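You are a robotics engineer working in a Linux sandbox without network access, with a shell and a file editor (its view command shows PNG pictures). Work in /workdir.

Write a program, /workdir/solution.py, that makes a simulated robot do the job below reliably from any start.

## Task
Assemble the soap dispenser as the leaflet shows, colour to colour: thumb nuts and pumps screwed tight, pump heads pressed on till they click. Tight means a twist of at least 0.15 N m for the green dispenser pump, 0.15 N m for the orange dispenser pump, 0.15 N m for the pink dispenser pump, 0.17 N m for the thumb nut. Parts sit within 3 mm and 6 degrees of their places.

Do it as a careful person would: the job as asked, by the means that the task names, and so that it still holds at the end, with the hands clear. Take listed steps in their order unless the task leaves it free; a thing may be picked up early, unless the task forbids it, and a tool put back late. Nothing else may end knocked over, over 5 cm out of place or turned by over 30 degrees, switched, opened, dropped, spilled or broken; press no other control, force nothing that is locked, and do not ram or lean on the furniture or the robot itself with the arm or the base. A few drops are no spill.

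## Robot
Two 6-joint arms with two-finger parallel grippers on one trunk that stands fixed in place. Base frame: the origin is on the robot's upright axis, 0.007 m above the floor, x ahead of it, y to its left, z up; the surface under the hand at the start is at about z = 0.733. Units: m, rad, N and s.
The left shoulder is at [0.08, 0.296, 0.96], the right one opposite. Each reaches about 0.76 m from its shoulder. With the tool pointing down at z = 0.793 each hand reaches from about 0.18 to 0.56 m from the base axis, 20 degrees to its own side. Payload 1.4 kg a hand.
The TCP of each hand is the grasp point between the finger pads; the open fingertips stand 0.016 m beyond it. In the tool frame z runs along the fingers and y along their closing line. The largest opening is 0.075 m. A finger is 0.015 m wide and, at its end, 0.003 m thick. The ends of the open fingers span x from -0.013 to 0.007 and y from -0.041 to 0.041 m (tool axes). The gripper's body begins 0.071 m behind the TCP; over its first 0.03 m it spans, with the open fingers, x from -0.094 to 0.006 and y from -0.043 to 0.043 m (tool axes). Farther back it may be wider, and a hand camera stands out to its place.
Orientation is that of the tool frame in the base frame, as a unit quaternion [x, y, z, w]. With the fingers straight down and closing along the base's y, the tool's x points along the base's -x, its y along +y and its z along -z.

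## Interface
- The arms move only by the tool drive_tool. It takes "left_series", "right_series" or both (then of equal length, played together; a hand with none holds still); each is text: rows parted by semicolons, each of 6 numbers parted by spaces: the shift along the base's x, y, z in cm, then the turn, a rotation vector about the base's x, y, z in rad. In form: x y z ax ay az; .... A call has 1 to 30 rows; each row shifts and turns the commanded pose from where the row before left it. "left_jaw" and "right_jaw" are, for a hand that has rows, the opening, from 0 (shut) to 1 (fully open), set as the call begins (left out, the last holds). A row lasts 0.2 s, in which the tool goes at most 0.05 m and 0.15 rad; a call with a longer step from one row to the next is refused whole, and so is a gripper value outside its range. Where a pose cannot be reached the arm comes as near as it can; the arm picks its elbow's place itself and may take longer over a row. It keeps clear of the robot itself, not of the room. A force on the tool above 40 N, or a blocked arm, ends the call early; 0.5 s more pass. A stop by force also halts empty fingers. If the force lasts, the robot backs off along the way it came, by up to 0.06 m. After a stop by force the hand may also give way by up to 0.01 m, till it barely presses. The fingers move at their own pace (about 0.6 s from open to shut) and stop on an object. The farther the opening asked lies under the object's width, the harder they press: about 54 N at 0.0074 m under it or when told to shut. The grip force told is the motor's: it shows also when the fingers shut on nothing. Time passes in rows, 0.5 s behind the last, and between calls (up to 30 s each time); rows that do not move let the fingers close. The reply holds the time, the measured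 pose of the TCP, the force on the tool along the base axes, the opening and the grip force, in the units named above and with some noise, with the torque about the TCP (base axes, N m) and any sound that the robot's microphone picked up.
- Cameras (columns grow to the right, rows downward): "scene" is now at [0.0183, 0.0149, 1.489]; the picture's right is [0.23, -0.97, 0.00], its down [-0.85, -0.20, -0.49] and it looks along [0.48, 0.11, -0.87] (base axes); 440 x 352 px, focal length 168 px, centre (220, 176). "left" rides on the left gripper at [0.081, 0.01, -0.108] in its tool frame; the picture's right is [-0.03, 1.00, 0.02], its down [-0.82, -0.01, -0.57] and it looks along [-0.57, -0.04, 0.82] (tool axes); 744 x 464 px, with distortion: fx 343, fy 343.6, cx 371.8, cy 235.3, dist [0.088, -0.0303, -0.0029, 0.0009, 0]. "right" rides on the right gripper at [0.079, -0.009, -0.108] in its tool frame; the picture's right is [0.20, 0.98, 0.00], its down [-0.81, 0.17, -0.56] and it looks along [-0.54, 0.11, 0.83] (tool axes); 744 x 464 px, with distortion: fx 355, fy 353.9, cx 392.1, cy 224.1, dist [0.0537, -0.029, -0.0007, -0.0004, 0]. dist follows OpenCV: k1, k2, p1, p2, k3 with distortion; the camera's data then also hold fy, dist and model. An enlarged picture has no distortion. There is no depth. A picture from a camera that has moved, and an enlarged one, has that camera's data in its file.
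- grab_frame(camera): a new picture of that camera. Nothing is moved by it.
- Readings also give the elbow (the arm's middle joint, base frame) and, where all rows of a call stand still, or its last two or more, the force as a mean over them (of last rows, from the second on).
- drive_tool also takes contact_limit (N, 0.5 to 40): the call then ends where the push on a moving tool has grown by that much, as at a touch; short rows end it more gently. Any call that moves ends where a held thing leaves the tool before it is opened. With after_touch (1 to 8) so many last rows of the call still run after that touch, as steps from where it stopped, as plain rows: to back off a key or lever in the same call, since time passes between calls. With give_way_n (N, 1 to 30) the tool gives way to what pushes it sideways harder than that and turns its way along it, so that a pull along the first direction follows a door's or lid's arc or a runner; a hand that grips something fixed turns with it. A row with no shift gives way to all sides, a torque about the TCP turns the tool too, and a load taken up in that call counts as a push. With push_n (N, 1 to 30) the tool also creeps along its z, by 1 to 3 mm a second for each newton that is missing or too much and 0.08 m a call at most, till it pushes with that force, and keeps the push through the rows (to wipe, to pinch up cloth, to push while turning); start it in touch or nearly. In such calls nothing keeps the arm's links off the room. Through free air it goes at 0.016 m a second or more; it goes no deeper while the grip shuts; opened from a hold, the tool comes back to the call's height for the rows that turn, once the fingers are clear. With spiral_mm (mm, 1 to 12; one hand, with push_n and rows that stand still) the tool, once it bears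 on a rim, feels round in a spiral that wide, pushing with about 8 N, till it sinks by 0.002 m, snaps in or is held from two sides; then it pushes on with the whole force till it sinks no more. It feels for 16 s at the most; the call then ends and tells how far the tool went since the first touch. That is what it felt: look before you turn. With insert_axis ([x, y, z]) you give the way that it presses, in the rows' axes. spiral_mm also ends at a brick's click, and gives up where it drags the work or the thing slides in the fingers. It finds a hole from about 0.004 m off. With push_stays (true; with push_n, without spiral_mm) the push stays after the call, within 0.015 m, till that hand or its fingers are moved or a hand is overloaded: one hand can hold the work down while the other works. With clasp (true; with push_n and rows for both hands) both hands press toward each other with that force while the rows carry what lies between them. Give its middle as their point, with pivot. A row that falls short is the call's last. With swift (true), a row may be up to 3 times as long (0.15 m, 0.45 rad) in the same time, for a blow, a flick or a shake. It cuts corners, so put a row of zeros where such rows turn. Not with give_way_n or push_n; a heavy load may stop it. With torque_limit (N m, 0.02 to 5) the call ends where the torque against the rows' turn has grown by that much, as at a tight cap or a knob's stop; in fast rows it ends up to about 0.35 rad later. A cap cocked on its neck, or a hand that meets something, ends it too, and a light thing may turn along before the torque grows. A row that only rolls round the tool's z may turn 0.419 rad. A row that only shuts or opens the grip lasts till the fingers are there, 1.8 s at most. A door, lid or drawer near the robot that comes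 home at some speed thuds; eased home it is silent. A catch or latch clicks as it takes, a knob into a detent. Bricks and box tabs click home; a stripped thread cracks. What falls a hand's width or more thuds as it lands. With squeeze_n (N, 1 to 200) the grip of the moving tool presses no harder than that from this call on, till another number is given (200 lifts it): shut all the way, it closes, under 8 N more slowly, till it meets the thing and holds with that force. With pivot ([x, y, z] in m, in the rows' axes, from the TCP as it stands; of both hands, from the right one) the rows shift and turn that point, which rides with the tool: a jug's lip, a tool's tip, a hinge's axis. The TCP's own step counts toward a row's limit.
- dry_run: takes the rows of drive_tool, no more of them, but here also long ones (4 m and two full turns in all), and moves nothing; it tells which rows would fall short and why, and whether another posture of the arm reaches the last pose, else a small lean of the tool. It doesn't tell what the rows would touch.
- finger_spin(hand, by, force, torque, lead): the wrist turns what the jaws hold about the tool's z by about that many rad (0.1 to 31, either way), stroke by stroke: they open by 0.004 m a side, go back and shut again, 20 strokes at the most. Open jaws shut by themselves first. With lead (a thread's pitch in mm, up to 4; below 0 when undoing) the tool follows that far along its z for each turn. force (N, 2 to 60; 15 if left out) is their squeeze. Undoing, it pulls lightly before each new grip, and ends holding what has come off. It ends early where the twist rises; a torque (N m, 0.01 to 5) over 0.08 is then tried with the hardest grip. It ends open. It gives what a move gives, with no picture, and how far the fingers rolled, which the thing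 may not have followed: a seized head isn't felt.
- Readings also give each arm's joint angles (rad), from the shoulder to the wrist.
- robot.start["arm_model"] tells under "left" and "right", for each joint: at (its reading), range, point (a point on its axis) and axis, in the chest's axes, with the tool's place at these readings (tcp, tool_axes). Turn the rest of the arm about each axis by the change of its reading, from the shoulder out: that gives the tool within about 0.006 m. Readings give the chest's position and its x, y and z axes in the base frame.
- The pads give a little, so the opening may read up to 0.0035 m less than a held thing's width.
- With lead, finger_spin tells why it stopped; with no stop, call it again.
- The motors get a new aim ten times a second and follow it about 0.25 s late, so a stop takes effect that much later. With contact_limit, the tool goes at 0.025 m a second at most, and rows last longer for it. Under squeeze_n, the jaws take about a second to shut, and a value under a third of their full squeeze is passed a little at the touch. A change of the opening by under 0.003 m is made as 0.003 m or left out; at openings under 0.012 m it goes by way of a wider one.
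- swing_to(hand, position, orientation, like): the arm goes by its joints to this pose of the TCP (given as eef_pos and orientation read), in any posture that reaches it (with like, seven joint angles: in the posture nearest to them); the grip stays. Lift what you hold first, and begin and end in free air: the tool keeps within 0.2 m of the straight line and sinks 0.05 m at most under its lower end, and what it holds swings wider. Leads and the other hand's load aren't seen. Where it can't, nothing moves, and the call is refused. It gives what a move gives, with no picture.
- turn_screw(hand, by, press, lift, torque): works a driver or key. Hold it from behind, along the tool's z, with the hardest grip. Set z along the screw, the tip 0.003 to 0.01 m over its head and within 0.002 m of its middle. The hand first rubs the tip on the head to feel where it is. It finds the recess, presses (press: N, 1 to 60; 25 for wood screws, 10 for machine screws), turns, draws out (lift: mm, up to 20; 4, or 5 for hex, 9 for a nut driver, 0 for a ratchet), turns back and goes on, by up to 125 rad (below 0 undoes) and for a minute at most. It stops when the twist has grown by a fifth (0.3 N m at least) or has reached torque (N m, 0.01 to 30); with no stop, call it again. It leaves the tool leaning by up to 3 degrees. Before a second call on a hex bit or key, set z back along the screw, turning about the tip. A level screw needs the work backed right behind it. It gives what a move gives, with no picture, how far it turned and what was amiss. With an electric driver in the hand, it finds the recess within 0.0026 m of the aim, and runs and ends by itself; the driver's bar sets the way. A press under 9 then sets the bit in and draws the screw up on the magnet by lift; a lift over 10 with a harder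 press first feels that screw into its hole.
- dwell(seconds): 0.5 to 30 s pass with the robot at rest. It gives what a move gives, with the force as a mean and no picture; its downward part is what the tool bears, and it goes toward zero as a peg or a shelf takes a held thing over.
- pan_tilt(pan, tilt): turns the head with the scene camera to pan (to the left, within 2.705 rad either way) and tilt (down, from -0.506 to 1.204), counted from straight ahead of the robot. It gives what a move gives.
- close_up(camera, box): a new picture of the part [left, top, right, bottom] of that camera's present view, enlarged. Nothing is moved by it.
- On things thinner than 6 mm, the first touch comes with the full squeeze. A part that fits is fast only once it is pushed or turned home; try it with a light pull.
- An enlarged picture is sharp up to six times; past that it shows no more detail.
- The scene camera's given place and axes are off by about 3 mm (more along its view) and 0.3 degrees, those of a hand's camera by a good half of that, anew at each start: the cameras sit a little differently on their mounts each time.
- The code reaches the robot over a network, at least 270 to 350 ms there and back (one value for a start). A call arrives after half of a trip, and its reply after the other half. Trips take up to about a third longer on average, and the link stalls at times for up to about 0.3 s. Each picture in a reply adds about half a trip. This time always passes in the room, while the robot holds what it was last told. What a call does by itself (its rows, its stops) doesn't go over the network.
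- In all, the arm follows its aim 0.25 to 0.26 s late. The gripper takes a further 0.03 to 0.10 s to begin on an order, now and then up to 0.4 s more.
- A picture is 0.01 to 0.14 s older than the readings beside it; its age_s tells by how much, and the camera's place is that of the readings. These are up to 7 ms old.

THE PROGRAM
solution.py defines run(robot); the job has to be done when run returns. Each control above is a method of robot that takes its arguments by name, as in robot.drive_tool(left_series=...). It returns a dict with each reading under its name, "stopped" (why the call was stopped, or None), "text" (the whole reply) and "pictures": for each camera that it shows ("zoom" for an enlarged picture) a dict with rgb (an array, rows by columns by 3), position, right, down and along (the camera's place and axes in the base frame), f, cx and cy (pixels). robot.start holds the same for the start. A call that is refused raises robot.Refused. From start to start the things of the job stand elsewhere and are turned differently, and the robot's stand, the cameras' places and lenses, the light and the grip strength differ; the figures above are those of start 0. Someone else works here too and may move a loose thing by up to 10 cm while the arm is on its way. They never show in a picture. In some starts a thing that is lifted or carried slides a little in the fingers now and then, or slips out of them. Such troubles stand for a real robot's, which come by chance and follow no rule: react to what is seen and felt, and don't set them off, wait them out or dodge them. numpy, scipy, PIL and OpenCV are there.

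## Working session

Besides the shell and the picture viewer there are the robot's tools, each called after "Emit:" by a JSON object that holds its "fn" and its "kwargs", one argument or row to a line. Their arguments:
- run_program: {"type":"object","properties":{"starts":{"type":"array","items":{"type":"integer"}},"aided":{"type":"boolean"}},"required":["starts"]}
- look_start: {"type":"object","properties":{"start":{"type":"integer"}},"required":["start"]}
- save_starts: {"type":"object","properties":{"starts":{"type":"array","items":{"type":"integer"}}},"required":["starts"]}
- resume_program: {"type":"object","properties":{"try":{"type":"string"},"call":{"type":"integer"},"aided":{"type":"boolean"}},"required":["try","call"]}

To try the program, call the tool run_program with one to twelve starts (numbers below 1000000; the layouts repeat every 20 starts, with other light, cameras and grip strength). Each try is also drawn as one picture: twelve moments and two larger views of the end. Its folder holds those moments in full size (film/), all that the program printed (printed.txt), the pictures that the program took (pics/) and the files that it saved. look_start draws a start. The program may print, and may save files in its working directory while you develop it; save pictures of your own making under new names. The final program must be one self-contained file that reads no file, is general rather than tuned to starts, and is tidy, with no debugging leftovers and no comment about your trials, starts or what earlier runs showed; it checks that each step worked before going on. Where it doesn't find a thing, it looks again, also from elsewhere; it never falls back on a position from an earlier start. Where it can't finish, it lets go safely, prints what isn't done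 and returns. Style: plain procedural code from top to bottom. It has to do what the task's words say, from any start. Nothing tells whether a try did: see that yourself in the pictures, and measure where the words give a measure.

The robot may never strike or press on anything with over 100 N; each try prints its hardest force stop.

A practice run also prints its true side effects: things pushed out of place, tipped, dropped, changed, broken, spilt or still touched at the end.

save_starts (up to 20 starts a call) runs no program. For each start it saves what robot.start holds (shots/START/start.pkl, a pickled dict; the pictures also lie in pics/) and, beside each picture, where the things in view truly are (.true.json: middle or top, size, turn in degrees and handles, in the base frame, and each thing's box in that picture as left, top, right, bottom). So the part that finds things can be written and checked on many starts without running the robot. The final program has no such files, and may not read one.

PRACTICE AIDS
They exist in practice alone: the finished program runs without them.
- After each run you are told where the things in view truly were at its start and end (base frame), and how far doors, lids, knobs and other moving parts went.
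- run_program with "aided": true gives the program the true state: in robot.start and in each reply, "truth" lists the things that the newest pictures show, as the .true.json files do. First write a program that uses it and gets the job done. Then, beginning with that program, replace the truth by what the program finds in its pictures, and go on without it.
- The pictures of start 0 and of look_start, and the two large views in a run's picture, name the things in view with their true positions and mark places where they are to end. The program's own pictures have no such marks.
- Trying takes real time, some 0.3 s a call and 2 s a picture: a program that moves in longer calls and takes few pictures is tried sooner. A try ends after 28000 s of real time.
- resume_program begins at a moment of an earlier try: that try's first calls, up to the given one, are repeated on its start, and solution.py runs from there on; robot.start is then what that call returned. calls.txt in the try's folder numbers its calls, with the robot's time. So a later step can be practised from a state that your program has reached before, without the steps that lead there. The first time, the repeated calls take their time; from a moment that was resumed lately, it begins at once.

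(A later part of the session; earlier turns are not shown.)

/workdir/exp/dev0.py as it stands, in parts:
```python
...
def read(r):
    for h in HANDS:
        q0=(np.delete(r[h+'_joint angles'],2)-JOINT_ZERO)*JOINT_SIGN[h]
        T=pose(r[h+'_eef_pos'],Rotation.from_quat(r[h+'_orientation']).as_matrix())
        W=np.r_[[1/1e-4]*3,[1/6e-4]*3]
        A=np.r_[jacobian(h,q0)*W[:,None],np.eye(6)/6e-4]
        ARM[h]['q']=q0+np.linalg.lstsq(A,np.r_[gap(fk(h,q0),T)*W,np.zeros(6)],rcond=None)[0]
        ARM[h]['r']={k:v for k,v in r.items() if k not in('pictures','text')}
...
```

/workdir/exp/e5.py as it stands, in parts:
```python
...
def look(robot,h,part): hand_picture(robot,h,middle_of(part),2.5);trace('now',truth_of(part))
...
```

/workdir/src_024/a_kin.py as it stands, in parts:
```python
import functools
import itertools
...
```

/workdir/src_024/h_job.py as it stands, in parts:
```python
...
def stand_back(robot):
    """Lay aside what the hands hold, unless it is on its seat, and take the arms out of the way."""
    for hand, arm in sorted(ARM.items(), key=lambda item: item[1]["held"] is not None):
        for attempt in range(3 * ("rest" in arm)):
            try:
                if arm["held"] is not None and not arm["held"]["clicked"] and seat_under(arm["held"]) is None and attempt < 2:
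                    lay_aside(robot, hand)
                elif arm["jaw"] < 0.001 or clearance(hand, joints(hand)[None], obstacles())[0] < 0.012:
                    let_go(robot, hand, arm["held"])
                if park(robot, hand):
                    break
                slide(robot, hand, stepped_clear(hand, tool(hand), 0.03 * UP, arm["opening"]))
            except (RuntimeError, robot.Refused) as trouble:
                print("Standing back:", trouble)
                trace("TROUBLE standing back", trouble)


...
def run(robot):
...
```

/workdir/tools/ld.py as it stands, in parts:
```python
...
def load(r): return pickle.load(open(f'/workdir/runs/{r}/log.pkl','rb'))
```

```bash
cd /workdir; sed -n '1636,1919p' solution.py
```

```text
def tops_under(part, view, uv):
    """The heights of the level tops on which a part may lie that is seen at this pixel."""
    tops = [(DESK_Z, -900, 900, -900, 900), (0, -289, 289, -204, 94), (FLOOR_Z, -147, 147, -40, 40), (RACK_Z, 200, 240, -170, 60)]
    tops += [(11.7, -35, 35, -117, -73)] * (part["kind"] == "bar")
    heights = []
    for height, left, right, front, back in kit(tops):
        x, y, _ = on_level(view, uv, height + 0.7 * part["middle"][2])
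        inside = min(x - left, right - x, y - front, back - y)
        heights += [height] * int(inside > -0.004 - 0.5 * part["middle"][2])
        if height == 0 and inside > 0.012 + part["middle"][2]:
            del heights[0]
    for bar in parts_of("bar"):
        if bar is not part and bar["T"] is not None:
            height = apply(bar["T"], bar["outline"])[:, 2].max()
            spot = apply(inv(bar["T"]), on_level(view, uv, height + 0.7 * part["middle"][2]))
            heights += [height] * int((np.abs(spot) - bar["outline"].max(0))[:2].max() < 0.004 + 0.5 * part["middle"][2])
    return heights


def ways_to_lie(part, view, uv):
    """Poses over the origin in which a part seen at this pixel may lie: on a top, or leaning on the board's rim."""
    poses = []
    for P in resting_poses(part):
        standing = abs(P[2, 2]) > 0.99
        turns = {"nut": [0], "bottle": HEADINGS[:12], "bar": HEADINGS / 2}.get(part["kind"] * int(standing), HEADINGS)
        poses += [spin(a) @ P for a in turns]
    ways = [shifted(P, height * UP) for height in tops_under(part, view, uv) for P in poses]
    if part["kind"] == "pump" and abs(on_level(view, uv, kit(RACK_Z + 8))[0] - kit(RACK_X)) < 0.042:
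        ways.append(pose(kit([0, 0, RACK_Z])))
    x, y, _ = on_level(view, uv, 0.005)
    rims = np.array([x, y, -x, -y]) - kit([289, 94, 289, 204])
    if -0.008 < rims.max() < part["radius"] + 0.015:
        steep = min(np.arcsin(kit(-DESK_Z) / part["radius"] / 1.4), 0.65)
        for P in poses if part["kind"] != "nut" else poses[:1] + poses[1:-1:3] + poses[-1:]:
            R = rot(rot(UP * rims.argmax() * np.pi / 2)[:, 1] * steep) @ P[:3, :3]
            ways.append(pose(-np.r_[(R @ part["middle"])[:2], (part["outline"] @ R[2]).min() - kit(DESK_Z)], R))
    return ways


def likely_poses(view, part, middle):
    """The poses whose outlines best cover the part's colour round a pixel."""
    found = []
    for P in ways_to_lie(part, view, middle):
        height = apply(P, part["middle"])[2]
        place = on_level(view, middle, height)
        depth = project(view, place)[1]
        if 0.05 < depth < 1.5:
            cell = part["radius"] * view["f"] / depth / 16
            outline = sketch(view, part, shifted(P, place * [1, 1, 0]), lattice(middle, cell, 18))
            scores = cv2.matchTemplate(votes(view, lattice(middle, cell, 32), depth - 0.015), outline, cv2.TM_CCORR)
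            _, score, _, shift = cv2.minMaxLoc(scores)
            found.append((score * cell ** 2, shifted(P, on_level(view, middle + cell * (np.array(shift) - 14), height) * [1, 1, 0])))
    found.sort(key=lambda f: -f[0])
    kept = []
    for score, T in found:
        alike = [K for K in kept if np.abs(K[2] - T[2]).max() < 0.002]
        if score > 0.7 * found[0][0] and len(alike) < 3 and all(np.abs(K - T).max() > 0.3 for K in alike):
            kept.append(T)
    return kept[:10]


def lies_level(part, T):
    return T[2, 2] > 0.999 or min(np.abs(P[2, :3] - T[2, :3]).max() for P in resting_poses(part)) < 0.03


def resting_doubt(part, shift, turn):
    """How a part that lies still may be off from where it is thought to be."""
    if lies_level(part, part["T"]):
        return without_spin(part, spread([shift, shift, 0.0003], [0.1, 0.1, turn]))
    return without_spin(part, spread([shift, shift, 0.0012], turn))


def without_spin(part, root):
    """A doubt less the turn of a round part about its own axis."""
    axis = part["T"][:3, 2] * (part["kind"] in ("nut", "pump"))
    return np.r_[root[:3], root[3:] - np.outer(axis, axis @ root[3:])]


def judge(views, part, T, root=None):
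    """Fit the part to the views, beginning at pose T: its merit, the share of edges found and the fitted pose."""
    part["T"] = T
    root = resting_doubt(part, 0.0012 + part["radius"] / 40, 6) if root is None else root
    fit = align(views, bodies(), [index_of(part)], [part], middle_of(part), root)
    merit = np.mean([coverage(view, part) for view in views]) * min(1, fit["found"] / 0.35) ** 2
    merit += 2 * fit["score"] * min(1, fit["count"] / 25)
    outline = apply(part["T"], part["outline"][None, ::5])
    outline = outline[:, (part["outline"][::5, 2] > -0.001)]
    for things, most in ((furniture()[:1], 0.3), ([p for p in bodies()[1:] if p is not part], 0.15)):
        merit -= np.clip(-30 * (distances(things, outline, 0.0, 0.001)[0] + 0.003), 0, most)
    merit -= 0.06 * (not lies_level(part, T)) + 0.25 * (part["kind"] in ("pump", "bar") and T[2, 2] < 0.9)
    outside = np.maximum(WORK_AREA[0] - middle_of(part)[:2], middle_of(part)[:2] - WORK_AREA[1]).max()
    return merit - 20 * max(outside + 0.01, 0), fit["found"], part["T"]


def recognise(views, part, least=0.4):
    """Find a part in the views and note its pose. False if it isn't there."""
    for view in views:
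        weigh_pixels(view, part)
    known = [T for T in [part["last"]] + rack_seats() * (part["kind"] == "pump") if T is not None]
    known += [shifted(seat, height * UP) for seat in seats_of(part) for height in {0, float(kit(DROPS[part["kind"]][1]))}]
    if part["kind"] == "nut" and parts_of("bar")[0]["fitted"]:
        known += [seat @ spin(a) @ pose(kit([10, 0, 6]), rot([0, 0.52, 0])) for seat in seats_of(part) for a in HEADINGS[::4]]
    poses = [T for T in known if max(coverage(view, dict(part, T=T)) for view in views) > 0.1 - 0.3 * (part["paint"] == CHROME)]
    poses += [T for view in views for middle in sightings(view, part) for T in likely_poses(view, part, middle)]
    poses = [T for T in poses if all(np.linalg.norm(apply(T, part["middle"]) - p) > 0.02 for p in part["ruled_out"])]
    fits = sorted((judge(views, part, T) for T in poses), key=lambda fit: -fit[0])
    part.update(T=None, sure=False)
    if fits and fits[0][0] > least:
        merit, found, T = fits[0]
        rival = max([m for m, _, R in fits if np.abs((R - T)[:3, 2:] / [0.2, 0.004]).max() > 1], default=0)
        part.update(T=T, sure=merit > max(1.2, rival + 0.2) and found > 0.55 and T[2, 2] > 0.999)
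        if part["sure"] or part["last"] is None:
            part["last"] = T
    return part["T"] is not None


def survey(robot, view=None):
    """Find all loose parts with the head camera; one whose place it can't see is taken to be still there."""
    view = view or overview(robot)
    for part in WORLD["parts"]:
        before = part["T"]
        if not part["fitted"]:
            recognise([view], part)
            if before is not None and not part["sure"] and coverage(view, dict(part, T=before)) > -0.3:
                part["T"] = before


def read_pockets(view):
    """The pockets' colours from the left."""
    depth = cast(bodies()[1:], view, view["pixels"])[0]
    looks = [view["looks"][(view["paint"] == paint) & (view["depth"] < depth)] for paint in WORLD["order"]]
    return max(itertools.permutations(COLOURS), key=lambda order: sum((l == p).sum() for l, p in zip(looks, order)))


def get_bearings(robot):
    """Find the board, the leaflet and the parts, turning the head if the board isn't in sight."""
    WORLD.update(parts=[], screens=[], lens=view_of(robot.start["pictures"]["scene"]))
    for pan in (0.0, 0.6, -0.6, None):
        if fit_board(WORLD["lens"]) > 0.5:
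            break
        require(pan is not None, "the board isn't to be seen")
        robot.pan_tilt(pan=pan, tilt=1.0)
        WORLD["lens"] = view_of(robot.grab_frame(camera="scene")["pictures"]["scene"])
    fit_leaflet(dict(WORLD["lens"], T=WORLD["eye"]))
    for hand in HANDS:
        ARM[hand]["rest"] = rest_posture(hand)
        park(robot, hand)
    closer = head_picture(robot, project(dict(WORLD["lens"], T=WORLD["eye"]), np.zeros(3))[0], 380 / WORLD["lens"]["f"])
    require(fit_board(closer) > 0.45, "the board isn't to be made out")
    fit_leaflet(dict(closer, T=WORLD["eye"]))
    set_size(WORLD["size"])
    view = overview(robot)
    align([view], bodies(), [0], [view], np.zeros(3), spread([0.002, 0.002, 0.003], 0.2))
    WORLD["eye"] = view["T"]
    WORLD["parts"] = [new_part(kind, paint) for kind, paints in CONTENTS.items() for paint in paints]
    for part in parts_of("bottle"):
        recognise([view], part)
    set_size(WORLD["size"], read_pockets(view))
    sort_pixels(view)
    survey(robot, view)


def viewing_poses(place, reaches):
    """Tool poses from which a hand camera sees a place just beyond its fingertips, and how far off each is."""
    attitudes = [pose(place, tool_axes(heading, lean)) for heading in HEADINGS for lean in np.arange(-0.9, 1.0, 0.15)]
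    return (np.array([A @ pose([0.34 * r - 0.08, 0, 0.108 - 0.94 * r]) for r in reaches for A in attitudes]),
            np.repeat(reaches, len(attitudes)))


def watch(robot, hand):
    """Bring the free hand's camera round to see a held part from the side, for one camera tells its distance poorly."""
    part, helper = ARM[hand]["held"], other_hand(hand)
    place = middle_of(part) - 0.012 * UP
    T, reaches = viewing_poses(place, [0.24, 0.3, 0.37, 0.45])
    q, room = solve(helper, T)
    q, reaches, eyes = q[room > 0.08], reaches[room > 0.08], (T[room > 0.08] @ ARM[helper]["mount"])[:, :3, 3]
    clear = clearance(helper, q, obstacles(), RISES[part["kind"]])
    sight, own = unit(eyes - place), unit(true_camera(hand, CALIBRATION["x"])[:3, 3] - middle_of(part))
    balls, radii = arm_balls(hand, joints(hand)[None], ARM[hand]["opening"])
    offsets = balls - apply(part["T"], part["outline"][::len(part["outline"]) // 24])[:, None]
    along = np.maximum(offsets @ sight.T, 0)
    shaded = ((offsets ** 2).sum(2)[..., None] - along ** 2 < radii[:, None] ** 2).any(1).mean(0)
    cost = 5 * shaded + 3 * view_blocked(eyes, place, part) + 4 * (sight @ own) ** 2 + 3 * np.maximum(0.3 - sight[:, 2], 0)
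    cost += 4 * reaches + 0.6 * np.linalg.norm((q - joints(helper)) * LEVERS, axis=1) + 40 * (0.03 - clear)
    for i in np.argsort(cost + 99 * (clear < 0.018))[:9:3]:
        if clear[i] >= 0.018 and travel(robot, helper, q[i]) and locate_hand(robot, helper, part)["located"]:
            ARM[helper]["watched"] = part
            return


def look_at(robot, place, earlier, part):
    """A hand camera's view of a place from close by and from another side than the earlier views, or None."""
    T, reaches = viewing_poses(place, np.array([0.175, 0.215, 0.275, 0.345]) + min(part["radius"], 0.06))
    options = []
    for hand in HANDS:
        q, room = solve(hand, T)
        at = np.flatnonzero(room > 0.08)
        if len(at):
            camera = T[at] @ ARM[hand]["mount"]
            sight = unit(camera[:, :3, 3] - place)
            points, radii = arm_balls(hand, q[at], FULL_OPENING)
            clear = distances(obstacles(), points, radii)
            if any(bottle["T"] is None for bottle in parts_of("bottle")):
                clear = np.minimum(clear, (points[..., 2] - radii).min(1) - 0.1)
            cost = 8 * reaches[at] + 3 * view_blocked(camera[:, :3, 3], place, part) + 5 * np.maximum(0.65 - sight[:, 2], 0)
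            cost += 1.2 * np.linalg.norm((q[at] - joints(hand)) * LEVERS, axis=1) + 40 * (0.03 - clear)
            cost += (camera[:, :3, 2] * unit(camera[:, :3, 3])).sum(1)
            for view in earlier:
                cost += 12 * np.maximum(sight @ unit(view["T"][:3, 3] - place) - 0.75, 0)
            able = (clear > 0.015) & (trunk_room(hand, q[at]) > 0.01)
            options += [(c, hand, angles) for c, angles in zip(cost[able], q[at][able])]
    for _, hand, q in sorted(options, key=lambda option: option[0])[:12:4]:
        if park(robot, other_hand(hand)) and travel(robot, hand, q):
            return locate_hand(robot, hand, part)
    return None


def inspect(robot, part):
    """Make sure of a part's pose with two views from close by, and follow it up if it shows elsewhere."""
    for _ in range(3):
        place, views = middle_of(part), []
        for count in range(3):
            views += filter(None, [look_at(robot, place, views, part)])
            if count and views and recognise(views[-2:], part, 0.56 - 0.07 * count):
                break
        views = views[-2:]
        if not views:
            return
        if part["T"] is None:
            part["ruled_out"].append(place)
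            if not recognise(views[-1:], part):
                return
        elif np.linalg.norm(middle_of(part) - place) < 0.025:
            resting = judge(views, part, part["T"])
            free = judge(views, part, part["T"], without_spin(part, spread(0.002, 8)))
            T = (free if free[0] > resting[0] + 0.15 else resting)[2]
            part.update(T=T, last=T, sure=True)
            return


def hunt(robot, part):
    """Search the work area with the hand cameras, first where the head camera can't see."""
    spots = np.stack(np.meshgrid(*np.linspace(*WORK_AREA, 30).T, 0.004), -1).reshape(-1, 3)

    def shown(view, reach):
        uv, depth = project(view, spots)
        return in_sight(view, uv) & (depth > 0.05) & (depth < np.minimum(reach, cast(bodies(), view, uv)[0]))

    head = dict(WORLD["lens"], T=WORLD["eye"], hidden=np.zeros_like(WORLD["lens"]["hidden"]))
    hide_arms(head, HANDS)
    chance = np.where(shown(head, 9), 0.1, 1) * (distances(obstacles(), spots[:, None], 0.0) > 0.002)
    if part["last"] is not None:
        chance /= 0.1 + np.linalg.norm((spots - part["last"][:3, 3])[:, :2], axis=1)
    near = np.linalg.norm(spots[:, None] - spots, axis=2) < 0.06
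    for _ in range(14):
        best = np.argmax(near @ chance * (chance > 0))
        view = look_at(robot, spots[best], [], part)
        chance[near[best]] *= 0.3
        if view is not None:
            chance[shown(view, 0.4)] *= 0.05
            if recognise([view], part):
                inspect(robot, part)
        if part["T"] is not None:
            return


def locate(robot, part):
    """Make sure of where a part lies: by a close look, else with the head camera, else by a search."""
    if part["T"] is not None and not part["sure"]:
        inspect(robot, part)
    if part["T"] is None:
        for hand in HANDS:
            park(robot, hand)
        survey(robot)
        if part["T"] is not None and not part["sure"]:
            inspect(robot, part)
    if part["T"] is None:
        hunt(robot, part)
    part["ruled_out"] = []
    return part["T"] is not None
```

```bash
cd /workdir; python3 - <<'E'
p='src/a_kin.py';s=open(p).read()
doc='''"""Assemble the soap dispenser: bottles, lock bar, thumb nuts, pumps and pump heads, in this order.

The parts are found by fitting drawings of them to the cameras' pictures. The hand cameras also see the board, which
tells where the hands truly are. Each part is measured in the hand before it is fitted; nuts and pumps are turned till
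the torque stops them, and heads are pressed till they click. A step that fails is taken up again after a new look.

Poses are 4 x 4 matrices; units are m, rad and N unless stated otherwise. The job begins in run(), at the end.
"""
'''
assert s.startswith('import functools')
open(p,'w').write(doc+s)
p='src/h_job.py';s=open(p).read()
print(s.count('except (RuntimeError, robot.Refused)'))
open(p,'w').write(s.replace('except (RuntimeError, robot.Refused)','except (RuntimeError, ValueError, robot.Refused)'))
E
python3 tools/final.py /workdir/solution.py; diff solution_025.py solution.py; cd tools; timeout 500 python3 dry.py 5 2>&1 | tail -5 | cut -c1-160
```

```text
3
unused globals set()
2428 lines; longest 135
0a1,8
> """Assemble the soap dispenser: bottles, lock bar, thumb nuts, pumps and pump heads, in this order.
> 
> The parts are found by fitting drawings of them to the cameras' pictures. The hand cameras also see the board, which
> tells where the hands truly are. Each part is measured in the hand before it is fitted; nuts and pumps are turned till
> the torque stops them, and heads are pressed till they click. A step that fails is taken up again after a new look.
> 
> Poses are 4 x 4 matrices; units are m, rad and N unless stated otherwise. The job begins in run(), at the end.
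> """
2386c2394
<             except (RuntimeError, robot.Refused) as trouble:
---
>             except (RuntimeError, ValueError, robot.Refused) as trouble:
2398c2406
<         except (RuntimeError, robot.Refused) as trouble:
---
>         except (RuntimeError, ValueError, robot.Refused) as trouble:
2416c2424
<     except (RuntimeError, robot.Refused) as trouble:
---
>     except (RuntimeError, ValueError, robot.Refused) as trouble:
  stretch left (22, 0, 0.5, 18.5) 3.4 [-3.4 -0.7 0. ]
  pink head left lean 114 9.0 11.0 via [ -30.7 -139.9 9. ] yaw 0 tilt 90.0
  pink head left lean -60 3.4 4.4 via [-212.6 23. 10.5] yaw 135 tilt 0.0
The dispenser is assembled.
  watch b2.7 b2.6 b2.7 b1.7 n2.7 n1.7 p4.9 p2.1 p4.9 h4.8 h1.9 h4.7 calls 569 112s
```

Emit:
{"fn": "run_program", "kwargs": {
  "starts": [702,705,713,714,715,718,719,709]
}}

```text
start 702: the program ran to its end; ended at 1737 s after 987 calls; force stops 0; side effects: none; picture: runs/026_start702/film.png
truly, at the start (base frame, m): green dispenser bottle middle [0.397, 0.272, 0.814], turned 87.0 degrees; orange dispenser bottle middle [0.334, 0.14, 0.814], turned 79.0 degrees; pink dispenser bottle middle [0.394, 0.181, 0.814], turned 152.0 degrees; lock bar middle [0.416, -0.041, 0.779], turned 128.0 degrees; green dispenser pump middle [0.651, -0.143, 0.813], turned -173.0 degrees; green pump head middle [0.263, 0.18, 0.773], turned -71.0 degrees; orange dispenser pump middle [0.522, -0.243, 0.813], turned -94.0 degrees; orange pump head middle [0.328, -0.014, 0.773], turned -3.0 degrees; pink dispenser pump middle [0.586, -0.193, 0.813], turned -168.0 degrees; pink pump head middle [0.302, -0.073, 0.773], turned 23.0 degrees; thumb nut middle [0.579, 0.087, 0.761], turned -51.0 degrees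; thumb nut middle [0.419, -0.181, 0.771], turned 148.0 degrees; dispenser holder middle [0.492, 0.019, 0.815], turned -52.0 degrees; dispenser board middle [0.448, -0.016, 0.784], turned -52.0 degrees; yellow t-shirt middle [0.354, 0.462, 0.777], its own corners (two of the hem, then the upper outer ends) [[0.293, 0.437, 0.751], [0.37, 0.386, 0.751], [0.41, 0.383, 0.751], [0.269, 0.499, 0.751]], the middle of its top edge [0.445, 0.507, 0.751], 20% lying open; dispenser leaflet middle [0.711, 0.159, 0.882], turned -57.0 degrees
truly, at the end (base frame, m): green dispenser bottle middle [0.452, 0.072, 0.818], turned 126.0 degrees; orange dispenser bottle middle [0.493, 0.018, 0.818], turned 126.0 degrees; pink dispenser bottle middle [0.534, -0.035, 0.818], turned 126.0 degrees; lock bar middle [0.492, 0.019, 0.853], turned 127.0 degrees; green dispenser pump middle [0.452, 0.072, 0.852], turned -16.0 degrees; green pump head middle [0.445, 0.066, 0.891], turned -52.0 degrees; orange dispenser pump middle [0.493, 0.018, 0.852], turned 165.0 degrees; orange pump head middle [0.486, 0.013, 0.891], turned -52.0 degrees; pink dispenser pump middle [0.534, -0.035, 0.852], turned 77.0 degrees; pink pump head middle [0.527, -0.04, 0.891], turned -52.0 degrees; thumb nut middle [0.568, -0.079, 0.865], turned -159.0 degrees; thumb nut middle [0.418, 0.115, 0.865], turned -143.0 degrees; yellow t-shirt middle [0.354, 0.462, 0.777], its own corners (two of the hem, then the upper outer ends) [[0.293, 0.437, 0.751], [0.37, 0.386, 0.751], [0.41, 0.383, 0.751], [0.269, 0.499, 0.751]], the middle of its top edge [0.445, 0.507, 0.751], 20% lying open; lock of locker twenty-six middle [0.144, 0.611, 0.791], turned to 16.9 degrees (shut 0.0, open 90.0)
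truly, parts that move: lock of locker twenty-six turns from 0 (shut) to 90 (open) degrees: 16.9 at the start, 16.9 to 16.9 on the way, 16.9 at the end
The dispenser is assembled.

start 705: the program ran to its end; ended at 1745 s after 1027 calls; force stops 0; side effects: none; picture: runs/026_start705/film.png
truly, at the start (base frame, m): green dispenser bottle middle [0.263, 0.126, 0.8], turned 135.0 degrees; orange dispenser bottle middle [0.317, 0.327, 0.8], turned 29.0 degrees; pink dispenser bottle middle [0.268, 0.282, 0.8], turned -56.0 degrees; lock bar middle [0.399, 0.068, 0.766], turned 128.0 degrees; green dispenser pump middle [0.65, -0.035, 0.8], turned -83.0 degrees; green pump head middle [0.472, 0.246, 0.761], turned 124.0 degrees; orange dispenser pump middle [0.53, -0.14, 0.8], turned -148.0 degrees; orange pump head middle [0.372, 0.373, 0.761], turned 70.0 degrees; pink dispenser pump middle [0.59, -0.088, 0.8], turned -116.0 degrees; pink pump head middle [0.608, 0.152, 0.746], turned 124.0 degrees; thumb nut middle [0.362, -0.07, 0.751], turned 137.0 degrees; thumb nut middle [0.465, -0.155, 0.758], turned 120.0 degrees; dispenser holder middle [0.487, 0.113, 0.801], turned -49.0 degrees; dispenser board middle [0.446, 0.077, 0.771], turned -49.0 degrees; dispenser leaflet middle [0.645, 0.341, 0.87], turned -47.0 degrees; yellow t-shirt middle [0.325, 0.548, 0.765], its own corners (two of the hem, then the upper outer ends) [[0.266, 0.52, 0.739], [0.345, 0.474, 0.739], [0.385, 0.473, 0.738], [0.237, 0.581, 0.738]], the middle of its top edge [0.413, 0.598, 0.739], 20% lying open
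truly, at the end (base frame, m): green dispenser bottle middle [0.443, 0.163, 0.804], turned 129.0 degrees; orange dispenser bottle middle [0.486, 0.113, 0.804], turned 130.0 degrees; pink dispenser bottle middle [0.53, 0.064, 0.804], turned 129.0 degrees; lock bar middle [0.486, 0.113, 0.838], turned 131.0 degrees; green dispenser pump middle [0.443, 0.163, 0.837], turned -176.0 degrees; green pump head middle [0.436, 0.157, 0.875], turned -48.0 degrees; orange dispenser pump middle [0.486, 0.113, 0.837], turned 151.0 degrees; orange pump head middle [0.48, 0.107, 0.875], turned -49.0 degrees; pink dispenser pump middle [0.53, 0.064, 0.837], turned 108.0 degrees; pink pump head middle [0.523, 0.059, 0.875], turned -49.0 degrees; thumb nut middle [0.407, 0.203, 0.85], turned -179.0 degrees; thumb nut middle [0.565, 0.024, 0.85], turned 96.0 degrees; yellow t-shirt middle [0.325, 0.548, 0.765], its own corners (two of the hem, then the upper outer ends) [[0.266, 0.52, 0.739], [0.345, 0.474, 0.739], [0.385, 0.473, 0.738], [0.237, 0.581, 0.738]], the middle of its top edge [0.413, 0.598, 0.739], 20% lying open
truly, parts that move: lock of locker twenty-six turns from 0 (shut) to 90 (open) degrees: 38.9 at the start, 38.9 to 38.9 on the way, 38.9 at the end
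The dispenser is assembled.

start 713: the program ran to its end; ended at 1621 s after 970 calls; force stops 0; side effects: none; picture: runs/026_start713/film.png
truly, at the start (base frame, m): green dispenser bottle middle [0.307, 0.284, 0.807], turned -139.0 degrees; orange dispenser bottle middle [0.265, 0.165, 0.807], turned -153.0 degrees; pink dispenser bottle middle [0.517, 0.178, 0.807], turned 167.0 degrees; lock bar middle [0.447, 0.009, 0.772], turned 140.0 degrees; green dispenser pump middle [0.646, -0.104, 0.806], turned 25.0 degrees; green pump head middle [0.33, 0.223, 0.766], turned 172.0 degrees; orange dispenser pump middle [0.593, -0.167, 0.806], turned -5.0 degrees; orange pump head middle [0.354, -0.045, 0.766], turned -98.0 degrees; pink dispenser pump middle [0.698, -0.042, 0.806], turned -40.0 degrees; pink pump head middle [0.403, -0.06, 0.766], turned -156.0 degrees; thumb nut middle [0.203, 0.134, 0.764], turned -171.0 degrees; thumb nut middle [0.681, 0.048, 0.764], turned -51.0 degrees; dispenser holder middle [0.509, 0.083, 0.808], turned -40.0 degrees; dispenser board middle [0.473, 0.04, 0.776], turned -40.0 degrees; yellow t-shirt middle [0.281, 0.487, 0.77], its own corners (two of the hem, then the upper outer ends) [[0.227, 0.45, 0.744], [0.312, 0.416, 0.744], [0.353, 0.422, 0.743], [0.19, 0.506, 0.743]], the middle of its top edge [0.361, 0.55, 0.744], 20% lying open
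truly, at the end (base frame, m): green dispenser bottle middle [0.457, 0.127, 0.811], turned -42.0 degrees; orange dispenser bottle middle [0.509, 0.083, 0.811], turned 138.0 degrees; pink dispenser bottle middle [0.561, 0.04, 0.811], turned 138.0 degrees; lock bar middle [0.507, 0.083, 0.845], turned 140.0 degrees; green dispenser pump middle [0.457, 0.127, 0.845], turned -157.0 degrees; green pump head middle [0.452, 0.12, 0.884], turned -39.0 degrees; orange dispenser pump middle [0.509, 0.083, 0.845], turned -36.0 degrees; orange pump head middle [0.504, 0.077, 0.884], turned -40.0 degrees; pink dispenser pump middle [0.561, 0.04, 0.845], turned 139.0 degrees; pink pump head middle [0.555, 0.034, 0.884], turned -40.0 degrees; thumb nut middle [0.415, 0.162, 0.858], turned 33.0 degrees; thumb nut middle [0.603, 0.005, 0.858], turned 91.0 degrees; yellow t-shirt middle [0.281, 0.487, 0.77], its own corners (two of the hem, then the upper outer ends) [[0.227, 0.45, 0.744], [0.312, 0.416, 0.744], [0.353, 0.422, 0.743], [0.19, 0.506, 0.743]], the middle of its top edge [0.361, 0.55, 0.744], 20% lying open
truly, parts that move: lock of locker twenty-six turns from 0 (shut) to 90 (open) degrees: 86 at the start, 86 to 86 on the way, 86 at the end
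The dispenser is assembled.

start 714: the program ran to its end; ended at 1865 s after 1057 calls; force stops 0; side effects: none; picture: runs/026_start714/film.png
truly, at the start (base frame, m): green dispenser bottle middle [0.426, 0.379, 0.77], turned 36.0 degrees; orange dispenser bottle middle [0.376, 0.215, 0.807], turned 23.0 degrees; pink dispenser bottle middle [0.236, 0.229, 0.807], turned -91.0 degrees; lock bar middle [0.415, 0.015, 0.775], turned 136.0 degrees; green dispenser pump middle [0.514, -0.162, 0.807], turned 154.0 degrees; green pump head middle [0.403, -0.071, 0.77], turned 135.0 degrees; orange dispenser pump middle [0.573, -0.115, 0.807], turned 71.0 degrees; orange pump head middle [0.287, 0.189, 0.77], turned -40.0 degrees; pink dispenser pump middle [0.632, -0.068, 0.807], turned -129.0 degrees; pink pump head middle [0.503, 0.218, 0.758], turned -27.0 degrees; thumb nut middle [0.596, 0.104, 0.761], turned 144.0 degrees; thumb nut middle [0.557, -0.077, 0.768], turned 149.0 degrees; dispenser holder middle [0.486, 0.08, 0.808], turned -52.0 degrees; dispenser board middle [0.445, 0.048, 0.78], turned -52.0 degrees; yellow t-shirt middle [0.35, 0.525, 0.776], its own corners (two of the hem, then the upper outer ends) [[0.289, 0.501, 0.75], [0.366, 0.45, 0.75], [0.407, 0.447, 0.749], [0.265, 0.563, 0.749]], the middle of its top edge [0.441, 0.571, 0.75], 20% lying open; dispenser leaflet middle [0.654, 0.289, 0.881], turned -58.0 degrees
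truly, at the end (base frame, m): green dispenser bottle middle [0.447, 0.129, 0.811], turned 126.0 degrees; orange dispenser bottle middle [0.486, 0.08, 0.811], turned -54.0 degrees; pink dispenser bottle middle [0.524, 0.031, 0.811], turned -54.0 degrees; lock bar middle [0.484, 0.081, 0.843], turned 128.0 degrees; green dispenser pump middle [0.447, 0.129, 0.843], turned 92.0 degrees; green pump head middle [0.441, 0.124, 0.879], turned -52.0 degrees; orange dispenser pump middle [0.486, 0.08, 0.843], turned 10.0 degrees; orange pump head middle [0.479, 0.075, 0.879], turned -52.0 degrees; pink dispenser pump middle [0.524, 0.031, 0.843], turned 156.0 degrees; pink pump head middle [0.517, 0.026, 0.879], turned -52.0 degrees; thumb nut middle [0.555, -0.009, 0.855], turned -49.0 degrees; thumb nut middle [0.416, 0.17, 0.855], turned -144.0 degrees; yellow t-shirt middle [0.35, 0.525, 0.776], its own corners (two of the hem, then the upper outer ends) [[0.289, 0.501, 0.75], [0.366, 0.45, 0.75], [0.407, 0.447, 0.749], [0.265, 0.563, 0.749]], the middle of its top edge [0.441, 0.571, 0.75], 20% lying open
truly, parts that move: lock of locker twenty-six turns from 0 (shut) to 90 (open) degrees: 71.8 at the start, 71.8 to 71.8 on the way, 71.8 at the end
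The dispenser is assembled.

start 715: the program ran to its end; ended at 1816 s after 1052 calls; force stops 0; side effects: none; picture: runs/026_start715/film.png
truly, at the start (base frame, m): green dispenser bottle middle [0.38, 0.265, 0.8], turned 14.0 degrees; orange dispenser bottle middle [0.372, 0.379, 0.8], turned 63.0 degrees; pink dispenser bottle middle [0.476, 0.325, 0.8], turned -165.0 degrees; lock bar middle [0.461, 0.101, 0.767], turned -47.0 degrees; green dispenser pump middle [0.635, -0.03, 0.799], turned 25.0 degrees; green pump head middle [0.604, 0.201, 0.762], turned 69.0 degrees; orange dispenser pump middle [0.577, -0.083, 0.799], turned -79.0 degrees; orange pump head middle [0.263, 0.228, 0.762], turned 20.0 degrees; pink dispenser pump middle [0.692, 0.022, 0.799], turned 8.0 degrees; pink pump head middle [0.274, 0.16, 0.762], turned -100.0 degrees; thumb nut middle [0.454, -0.067, 0.752], turned 154.0 degrees; thumb nut middle [0.652, 0.11, 0.759], turned 88.0 degrees; dispenser holder middle [0.529, 0.163, 0.801], turned -47.0 degrees; dispenser board middle [0.49, 0.127, 0.771], turned -47.0 degrees; yellow t-shirt middle [0.358, 0.596, 0.767], its own corners (two of the hem, then the upper outer ends) [[0.299, 0.566, 0.74], [0.379, 0.521, 0.74], [0.42, 0.522, 0.74], [0.27, 0.626, 0.74]], the middle of its top edge [0.445, 0.648, 0.74], 20% lying open
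truly, at the end (base frame, m): green dispenser bottle middle [0.485, 0.211, 0.804], turned -49.0 degrees; orange dispenser bottle middle [0.528, 0.164, 0.804], turned 131.0 degrees; pink dispenser bottle middle [0.572, 0.117, 0.804], turned -49.0 degrees; lock bar middle [0.529, 0.164, 0.837], turned -47.0 degrees; green pump head middle [0.478, 0.205, 0.873], turned -47.0 degrees; orange dispenser pump middle [0.528, 0.164, 0.836], turned 150.0 degrees; orange pump head middle [0.522, 0.158, 0.873], turned -47.0 degrees; pink dispenser pump middle [0.572, 0.117, 0.836], turned 116.0 degrees; pink pump head middle [0.566, 0.111, 0.874], turned -47.0 degrees; thumb nut middle [0.608, 0.078, 0.849], turned 21.0 degrees; thumb nut middle [0.449, 0.249, 0.849], turned 39.0 degrees; yellow t-shirt middle [0.358, 0.596, 0.767], its own corners (two of the hem, then the upper outer ends) [[0.299, 0.566, 0.74], [0.379, 0.521, 0.74], [0.42, 0.522, 0.74], [0.27, 0.626, 0.74]], the middle of its top edge [0.445, 0.648, 0.74], 20% lying open
truly, parts that move: lock of locker twenty-six turns from 0 (shut) to 90 (open) degrees: 46.9 at the start, 46.9 to 46.9 on the way, 46.9 at the end
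The dispenser is assembled.

start 718: the program ran to its end; ended at 1993 s after 1146 calls; force stops 0; side effects: none; picture: runs/026_start718/film.png
truly, at the start (base frame, m): green dispenser bottle middle [0.482, 0.133, 0.791], turned -90.0 degrees; orange dispenser bottle middle [0.676, -0.082, 0.791], turned 36.0 degrees; pink dispenser bottle middle [0.298, 0.023, 0.791], turned 101.0 degrees; lock bar middle [0.498, -0.113, 0.759], turned 128.0 degrees; green dispenser pump middle [0.577, -0.284, 0.79], turned -71.0 degrees; green pump head middle [0.357, 0.188, 0.742], turned 28.0 degrees; orange dispenser pump middle [0.653, -0.25, 0.79], turned -52.0 degrees; orange pump head middle [0.342, -0.114, 0.74], turned -71.0 degrees; pink dispenser pump middle [0.711, -0.204, 0.79], turned -52.0 degrees; pink pump head middle [0.312, -0.075, 0.742], turned 26.0 degrees; thumb nut middle [0.393, -0.085, 0.752], turned 168.0 degrees; thumb nut middle [0.591, -0.361, 0.752], turned 145.0 degrees; dispenser holder middle [0.566, -0.058, 0.792], turned -52.0 degrees; dispenser board middle [0.527, -0.09, 0.763], turned -52.0 degrees; yellow t-shirt middle [0.429, 0.387, 0.76], its own corners (two of the hem, then the upper outer ends) [[0.369, 0.362, 0.734], [0.445, 0.311, 0.734], [0.486, 0.309, 0.733], [0.344, 0.424, 0.733]], the middle of its top edge [0.52, 0.432, 0.734], 20% lying open
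truly, at the end (base frame, m): green dispenser bottle middle [0.528, -0.01, 0.794], turned -53.0 degrees; orange dispenser bottle middle [0.566, -0.058, 0.794], turned 127.0 degrees; pink dispenser bottle middle [0.604, -0.106, 0.794], turned 127.0 degrees; lock bar middle [0.565, -0.058, 0.826], turned 128.0 degrees; green dispenser pump middle [0.528, -0.01, 0.825], turned 43.0 degrees; green pump head middle [0.522, -0.015, 0.861], turned -49.0 degrees; orange dispenser pump middle [0.566, -0.058, 0.825], turned 178.0 degrees; orange pump head middle [0.56, -0.063, 0.861], turned -52.0 degrees; pink dispenser pump middle [0.604, -0.106, 0.825], turned 117.0 degrees; pink pump head middle [0.598, -0.111, 0.861], turned -51.0 degrees; thumb nut middle [0.497, 0.029, 0.837], turned -55.0 degrees; thumb nut middle [0.635, -0.145, 0.837], turned 72.0 degrees; yellow t-shirt middle [0.429, 0.387, 0.76], its own corners (two of the hem, then the upper outer ends) [[0.369, 0.362, 0.734], [0.445, 0.311, 0.734], [0.486, 0.309, 0.733], [0.344, 0.424, 0.733]], the middle of its top edge [0.52, 0.432, 0.734], 20% lying open; key of locker twenty-six middle [0.204, 0.524, 0.774], turned -57.0 degrees; lock of locker twenty-six middle [0.218, 0.534, 0.774], turned to 72.3 degrees (shut 0.0, open 90.0)
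truly, parts that move: lock of locker twenty-six turns from 0 (shut) to 90 (open) degrees: 72.3 at the start, 72.3 to 72.3 on the way, 72.3 at the end
Trouble with the green pump: it isn't where it was expected
The dispenser is assembled.

start 719: the program ran to its end; ended at 1712 s after 994 calls; force stops 0; side effects: none; picture: runs/026_start719/film.png
truly, at the start (base frame, m): green dispenser bottle middle [0.275, 0.15, 0.803], turned 118.0 degrees; orange dispenser bottle middle [0.4, 0.168, 0.803], turned 18.0 degrees; pink dispenser bottle middle [0.563, 0.1, 0.771], turned 47.0 degrees; lock bar middle [0.37, -0.002, 0.771], turned 141.0 degrees; green dispenser pump middle [0.482, -0.198, 0.803], turned -46.0 degrees; orange dispenser pump middle [0.591, -0.092, 0.803], turned -104.0 degrees; orange pump head middle [0.292, -0.055, 0.766], turned 1.0 degrees; pink dispenser pump middle [0.537, -0.145, 0.803], turned -57.0 degrees; pink pump head middle [0.211, 0.013, 0.766], turned 178.0 degrees; thumb nut middle [0.356, -0.138, 0.763], turned 9.0 degrees; thumb nut middle [0.387, -0.171, 0.763], turned -17.0 degrees; dispenser holder middle [0.429, 0.042, 0.804], turned -46.0 degrees; dispenser board middle [0.391, 0.005, 0.775], turned -46.0 degrees; dispenser leaflet middle [0.606, 0.26, 0.876], turned -52.0 degrees; yellow t-shirt middle [0.246, 0.47, 0.771], its own corners (two of the hem, then the upper outer ends) [[0.189, 0.439, 0.745], [0.27, 0.397, 0.745], [0.311, 0.398, 0.744], [0.158, 0.499, 0.744]], the middle of its top edge [0.333, 0.525, 0.745], 20% lying open
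truly, at the end (base frame, m): green dispenser bottle middle [0.384, 0.088, 0.807], turned 132.0 degrees; orange dispenser bottle middle [0.428, 0.042, 0.807], turned 132.0 degrees; pink dispenser bottle middle [0.471, -0.003, 0.807], turned -47.0 degrees; lock bar middle [0.427, 0.042, 0.839], turned 134.0 degrees; green dispenser pump middle [0.384, 0.088, 0.839], turned 115.0 degrees; green pump head middle [0.379, 0.082, 0.875], turned -45.0 degrees; orange dispenser pump middle [0.428, 0.042, 0.839], turned -78.0 degrees; orange pump head middle [0.422, 0.036, 0.875], turned -46.0 degrees; pink dispenser pump middle [0.471, -0.003, 0.839], turned 58.0 degrees; pink pump head middle [0.465, -0.009, 0.875], turned -46.0 degrees; thumb nut middle [0.349, 0.125, 0.851], turned -138.0 degrees; thumb nut middle [0.507, -0.04, 0.851], turned 134.0 degrees; yellow t-shirt middle [0.246, 0.47, 0.771], its own corners (two of the hem, then the upper outer ends) [[0.189, 0.439, 0.745], [0.27, 0.397, 0.745], [0.311, 0.398, 0.744], [0.158, 0.499, 0.744]], the middle of its top edge [0.333, 0.525, 0.745], 20% lying open
truly, parts that move: lock of locker twenty-six turns from 0 (shut) to 90 (open) degrees: 86.2 at the start, 86.2 to 86.2 on the way, 86.2 at the end
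Trouble with the nut: stopped in row 5 (right hand): the held thing left the tool; the commanded pose is now the measured one
The dispenser is assembled.

start 709: the program ran to its end; ended at 1947 s after 1066 calls; force stops 0; side effects: none; picture: runs/026_start709/film.png
truly, at the start (base frame, m): green dispenser bottle middle [0.279, 0.178, 0.796], turned 179.0 degrees; orange dispenser bottle middle [0.657, 0.151, 0.796], turned 86.0 degrees; pink dispenser bottle middle [0.296, 0.254, 0.796], turned -37.0 degrees; lock bar middle [0.473, 0.058, 0.763], turned 141.0 degrees; green pump head middle [0.527, 0.223, 0.757], turned -152.0 degrees; orange dispenser pump middle [0.638, -0.127, 0.796], turned 139.0 degrees; orange pump head middle [0.278, 0.125, 0.757], turned -146.0 degrees; pink pump head middle [0.332, 0.052, 0.757], turned 18.0 degrees; thumb nut middle [0.511, -0.065, 0.755], turned 135.0 degrees; thumb nut middle [0.718, 0.041, 0.755], turned -21.0 degrees; dispenser holder middle [0.553, 0.115, 0.797], turned -39.0 degrees; dispenser board middle [0.518, 0.072, 0.767], turned -39.0 degrees; yellow t-shirt middle [0.319, 0.517, 0.762], its own corners (two of the hem, then the upper outer ends) [[0.266, 0.479, 0.735], [0.352, 0.446, 0.735], [0.392, 0.453, 0.735], [0.228, 0.534, 0.735]], the middle of its top edge [0.398, 0.581, 0.735], 20% lying open; dispenser leaflet middle [0.658, 0.384, 0.866], turned -47.0 degrees
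truly, at the end (base frame, m): green dispenser bottle middle [0.501, 0.156, 0.8], turned -40.0 degrees; orange dispenser bottle middle [0.552, 0.115, 0.8], turned 139.0 degrees; pink dispenser bottle middle [0.603, 0.074, 0.8], turned -41.0 degrees; lock bar middle [0.552, 0.116, 0.834], turned 141.0 degrees; green dispenser pump middle [0.501, 0.156, 0.834], turned -89.0 degrees; green pump head middle [0.496, 0.149, 0.871], turned -39.0 degrees; orange dispenser pump middle [0.552, 0.115, 0.834], turned 135.0 degrees; orange pump head middle [0.547, 0.108, 0.871], turned -39.0 degrees; pink dispenser pump middle [0.603, 0.074, 0.834], turned 5.0 degrees; pink pump head middle [0.598, 0.067, 0.871], turned -39.0 degrees; thumb nut middle [0.645, 0.04, 0.846], turned 71.0 degrees; thumb nut middle [0.459, 0.19, 0.846], turned 157.0 degrees; yellow t-shirt middle [0.319, 0.517, 0.762], its own corners (two of the hem, then the upper outer ends) [[0.266, 0.479, 0.735], [0.352, 0.446, 0.735], [0.392, 0.453, 0.735], [0.228, 0.534, 0.735]], the middle of its top edge [0.398, 0.581, 0.735], 20% lying open; key of locker twenty-six middle [0.069, 0.601, 0.775], turned -42.0 degrees; lock of locker twenty-six middle [0.081, 0.615, 0.775], turned to 61.0 degrees (shut 0.0, open 90.0)
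truly, parts that move: lock of locker twenty-six turns from 0 (shut) to 90 (open) degrees: 61 at the start, 61 to 61 on the way, 61 at the end
Trouble with the nut: it can't be made out in the hand
Trouble with the green head: it isn't where it was expected
The dispenser is assembled.
```

```bash
cd /workdir; cp solution.py solution_026.py; cat > tools/last.py <<'E'
# last.py runglob: last wide picture the program took + film end
import sys,glob,os,json,numpy as np
from PIL import Image, ImageDraw
rows=[]
for d in sorted(glob.glob('/workdir/runs/'+sys.argv[1])):
    P=sorted(glob.glob(d+'/pics/*.png'),key=lambda f:int(os.path.basename(f).split('_')[0]))
    wide=[p for p in P if json.load(open(p[:-3]+'json')).get('f',0)<420][-1:]
    ims=[Image.open(p).convert('RGB').resize((400,250)) for p in wide]
    e=Image.open(sorted(glob.glob(d+'/film/11*'))[0]).convert('RGB');w,h=e.size
    ims.append(e.crop((w//2-70,h//2-85,w//2+70,h//2+25)).resize((320,250),Image.LANCZOS))
    r=Image.fromarray((255*(np.hstack([np.array(i) for i in ims])/255)**.7).astype('uint8'));ImageDraw.Draw(r).text((3,3),d[-3:],fill=(255,255,0));rows.append(np.array(r))
Image.fromarray(np.vstack([np.hstack(rows[k:k+2]) for k in range(0,len(rows),2)])).save('/tmp/l0.png')
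E
python3 tools/last.py '026*'
```

```text
(no output)
```

View /tmp/l0.png

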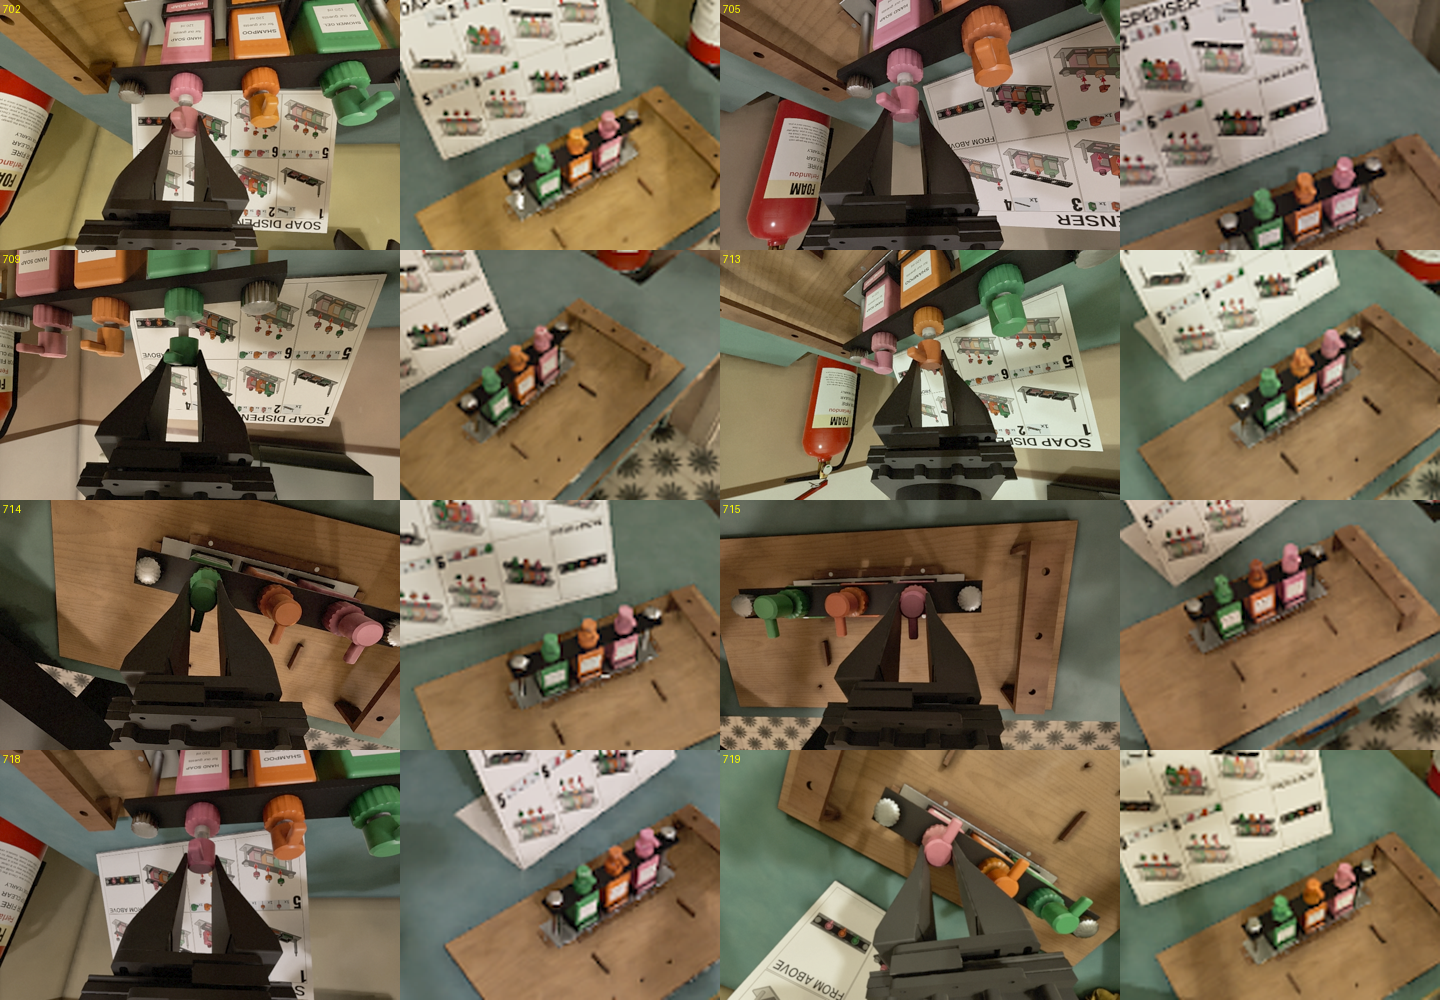

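```bash
cd /workdir; grep -h "stroke [123]" runs/024_start500/trace.txt runs/024_start513/trace.txt | sed -E 's/\[[^]]*\]//g' | cut -c1-90 | head -40; grep -h "SAID.*torque" runs/024_start500/trace.txt | cut -c1-260 | head -4
```

```text
266 485/871 stroke 1 208.25 1886.68   Mz 0.01 TRUE  yaw 1 tilt 0
278 503/912 stroke 2 7.42 1894.11   Mz 0.04 TRUE  yaw -6 tilt 0
286 512/941 stroke 3 0.63 1894.74   Mz 0.07 TRUE  yaw -7 tilt 0
422 751/1434 stroke 1 77.19 1874.56   Mz -0.11 TRUE  yaw 71 tilt 0
430 761/1457 stroke 2 1.18 1875.74   Mz -0.01 TRUE  yaw 71 tilt 0
438 772/1493 stroke 3 7.4 1883.14   Mz 0.05 TRUE  yaw 71 tilt 0
527 916/1780 stroke 1 31.41 869.56   Mz -0.06 TRUE  yaw -107 tilt 0
537 929/1811 stroke 2 10.18 879.73   Mz -0.01 TRUE  yaw -117 tilt 0
544 938/1835 stroke 3 1. 880.74   Mz -0.06 TRUE  yaw -118 tilt 0
628 1074/2094 stroke 1 41.28 879.28   Mz -0.19 TRUE  yaw 3 tilt 0
636 1083/2117 stroke 2 1.21 880.48   Mz -0.03 TRUE  yaw 2 tilt 0
642 1091/2138 stroke 3 0.87 881.36   Mz -0.01 TRUE  yaw 2 tilt 0
731 1232/2443 stroke 1 128.53 877.56   Mz 0.05 TRUE  yaw -85 tilt 0
739 1243/2467 stroke 2 0.76 878.32   Mz -0.02 TRUE  yaw -84 tilt 0
746 1252/2491 stroke 3 1.21 879.53   Mz 0.01 TRUE  yaw -85 tilt 0
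351 611/1323 stroke 1 73.6 2410.75   Mz -0.09 TRUE  yaw 137 tilt 0
358 620/1343 stroke 2 3.36 2414.11   Mz -0.05 TRUE  yaw 134 tilt 0
367 631/1375 stroke 3 7.06 2421.16   Mz 0.00 TRUE  yaw 132 tilt 0
481 854/1905 stroke 1 93.92 2397.67   Mz -0.10 TRUE  yaw 73 tilt 0
493 869/1934 stroke 2 1.81 2399.49   Mz -0.06 TRUE  yaw 73 tilt 0
501 878/1957 stroke 3 0.91 2400.39   Mz 0.06 TRUE  yaw 72 tilt 0
599 1045/2290 stroke 1 36.14 872.   Mz -0.13 TRUE  yaw -143 tilt 0
606 1054/2312 stroke 2 5.62 877.62   Mz -0.05 TRUE  yaw -149 tilt 0
615 1064/2338 stroke 3 2.38 880.   Mz -0.09 TRUE  yaw -151 tilt 0
703 1202/2607 stroke 1 153.56 873.53   Mz -0.02 TRUE  yaw -115 tilt 0
712 1214/2631 stroke 2 2.68 876.21   Mz -0.05 TRUE  yaw -118 tilt 0
718 1222/2649 stroke 3 0.58 876.79   Mz -0.02 TRUE  yaw -119 tilt 0
820 1382/2933 stroke 1 34.33 872.59   Mz 0.01 TRUE  yaw -56 tilt 0
827 1390/2954 stroke 2 0.86 873.46   Mz 0.05 TRUE  yaw -56 tilt 0
837 1401/2977 stroke 3 1.06 874.51   Mz 0.02 TRUE  yaw -58 tilt 0
264 483/861 SAID stopped in row 15 (left hand): the torque grew by the amount asked; the commanded pose is now the measured one
276 501/902 SAID stopped in row 6 (left hand): the torque grew by the amount asked; the commanded pose is now the measured one
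284 510/930 SAID stopped in row 3 (left hand): the torque grew by the amount asked; the commanded pose is now the measured one
420 749/1426 SAID stopped in row 7 (left hand): the torque grew by the amount asked; the commanded pose is now the measured one
```

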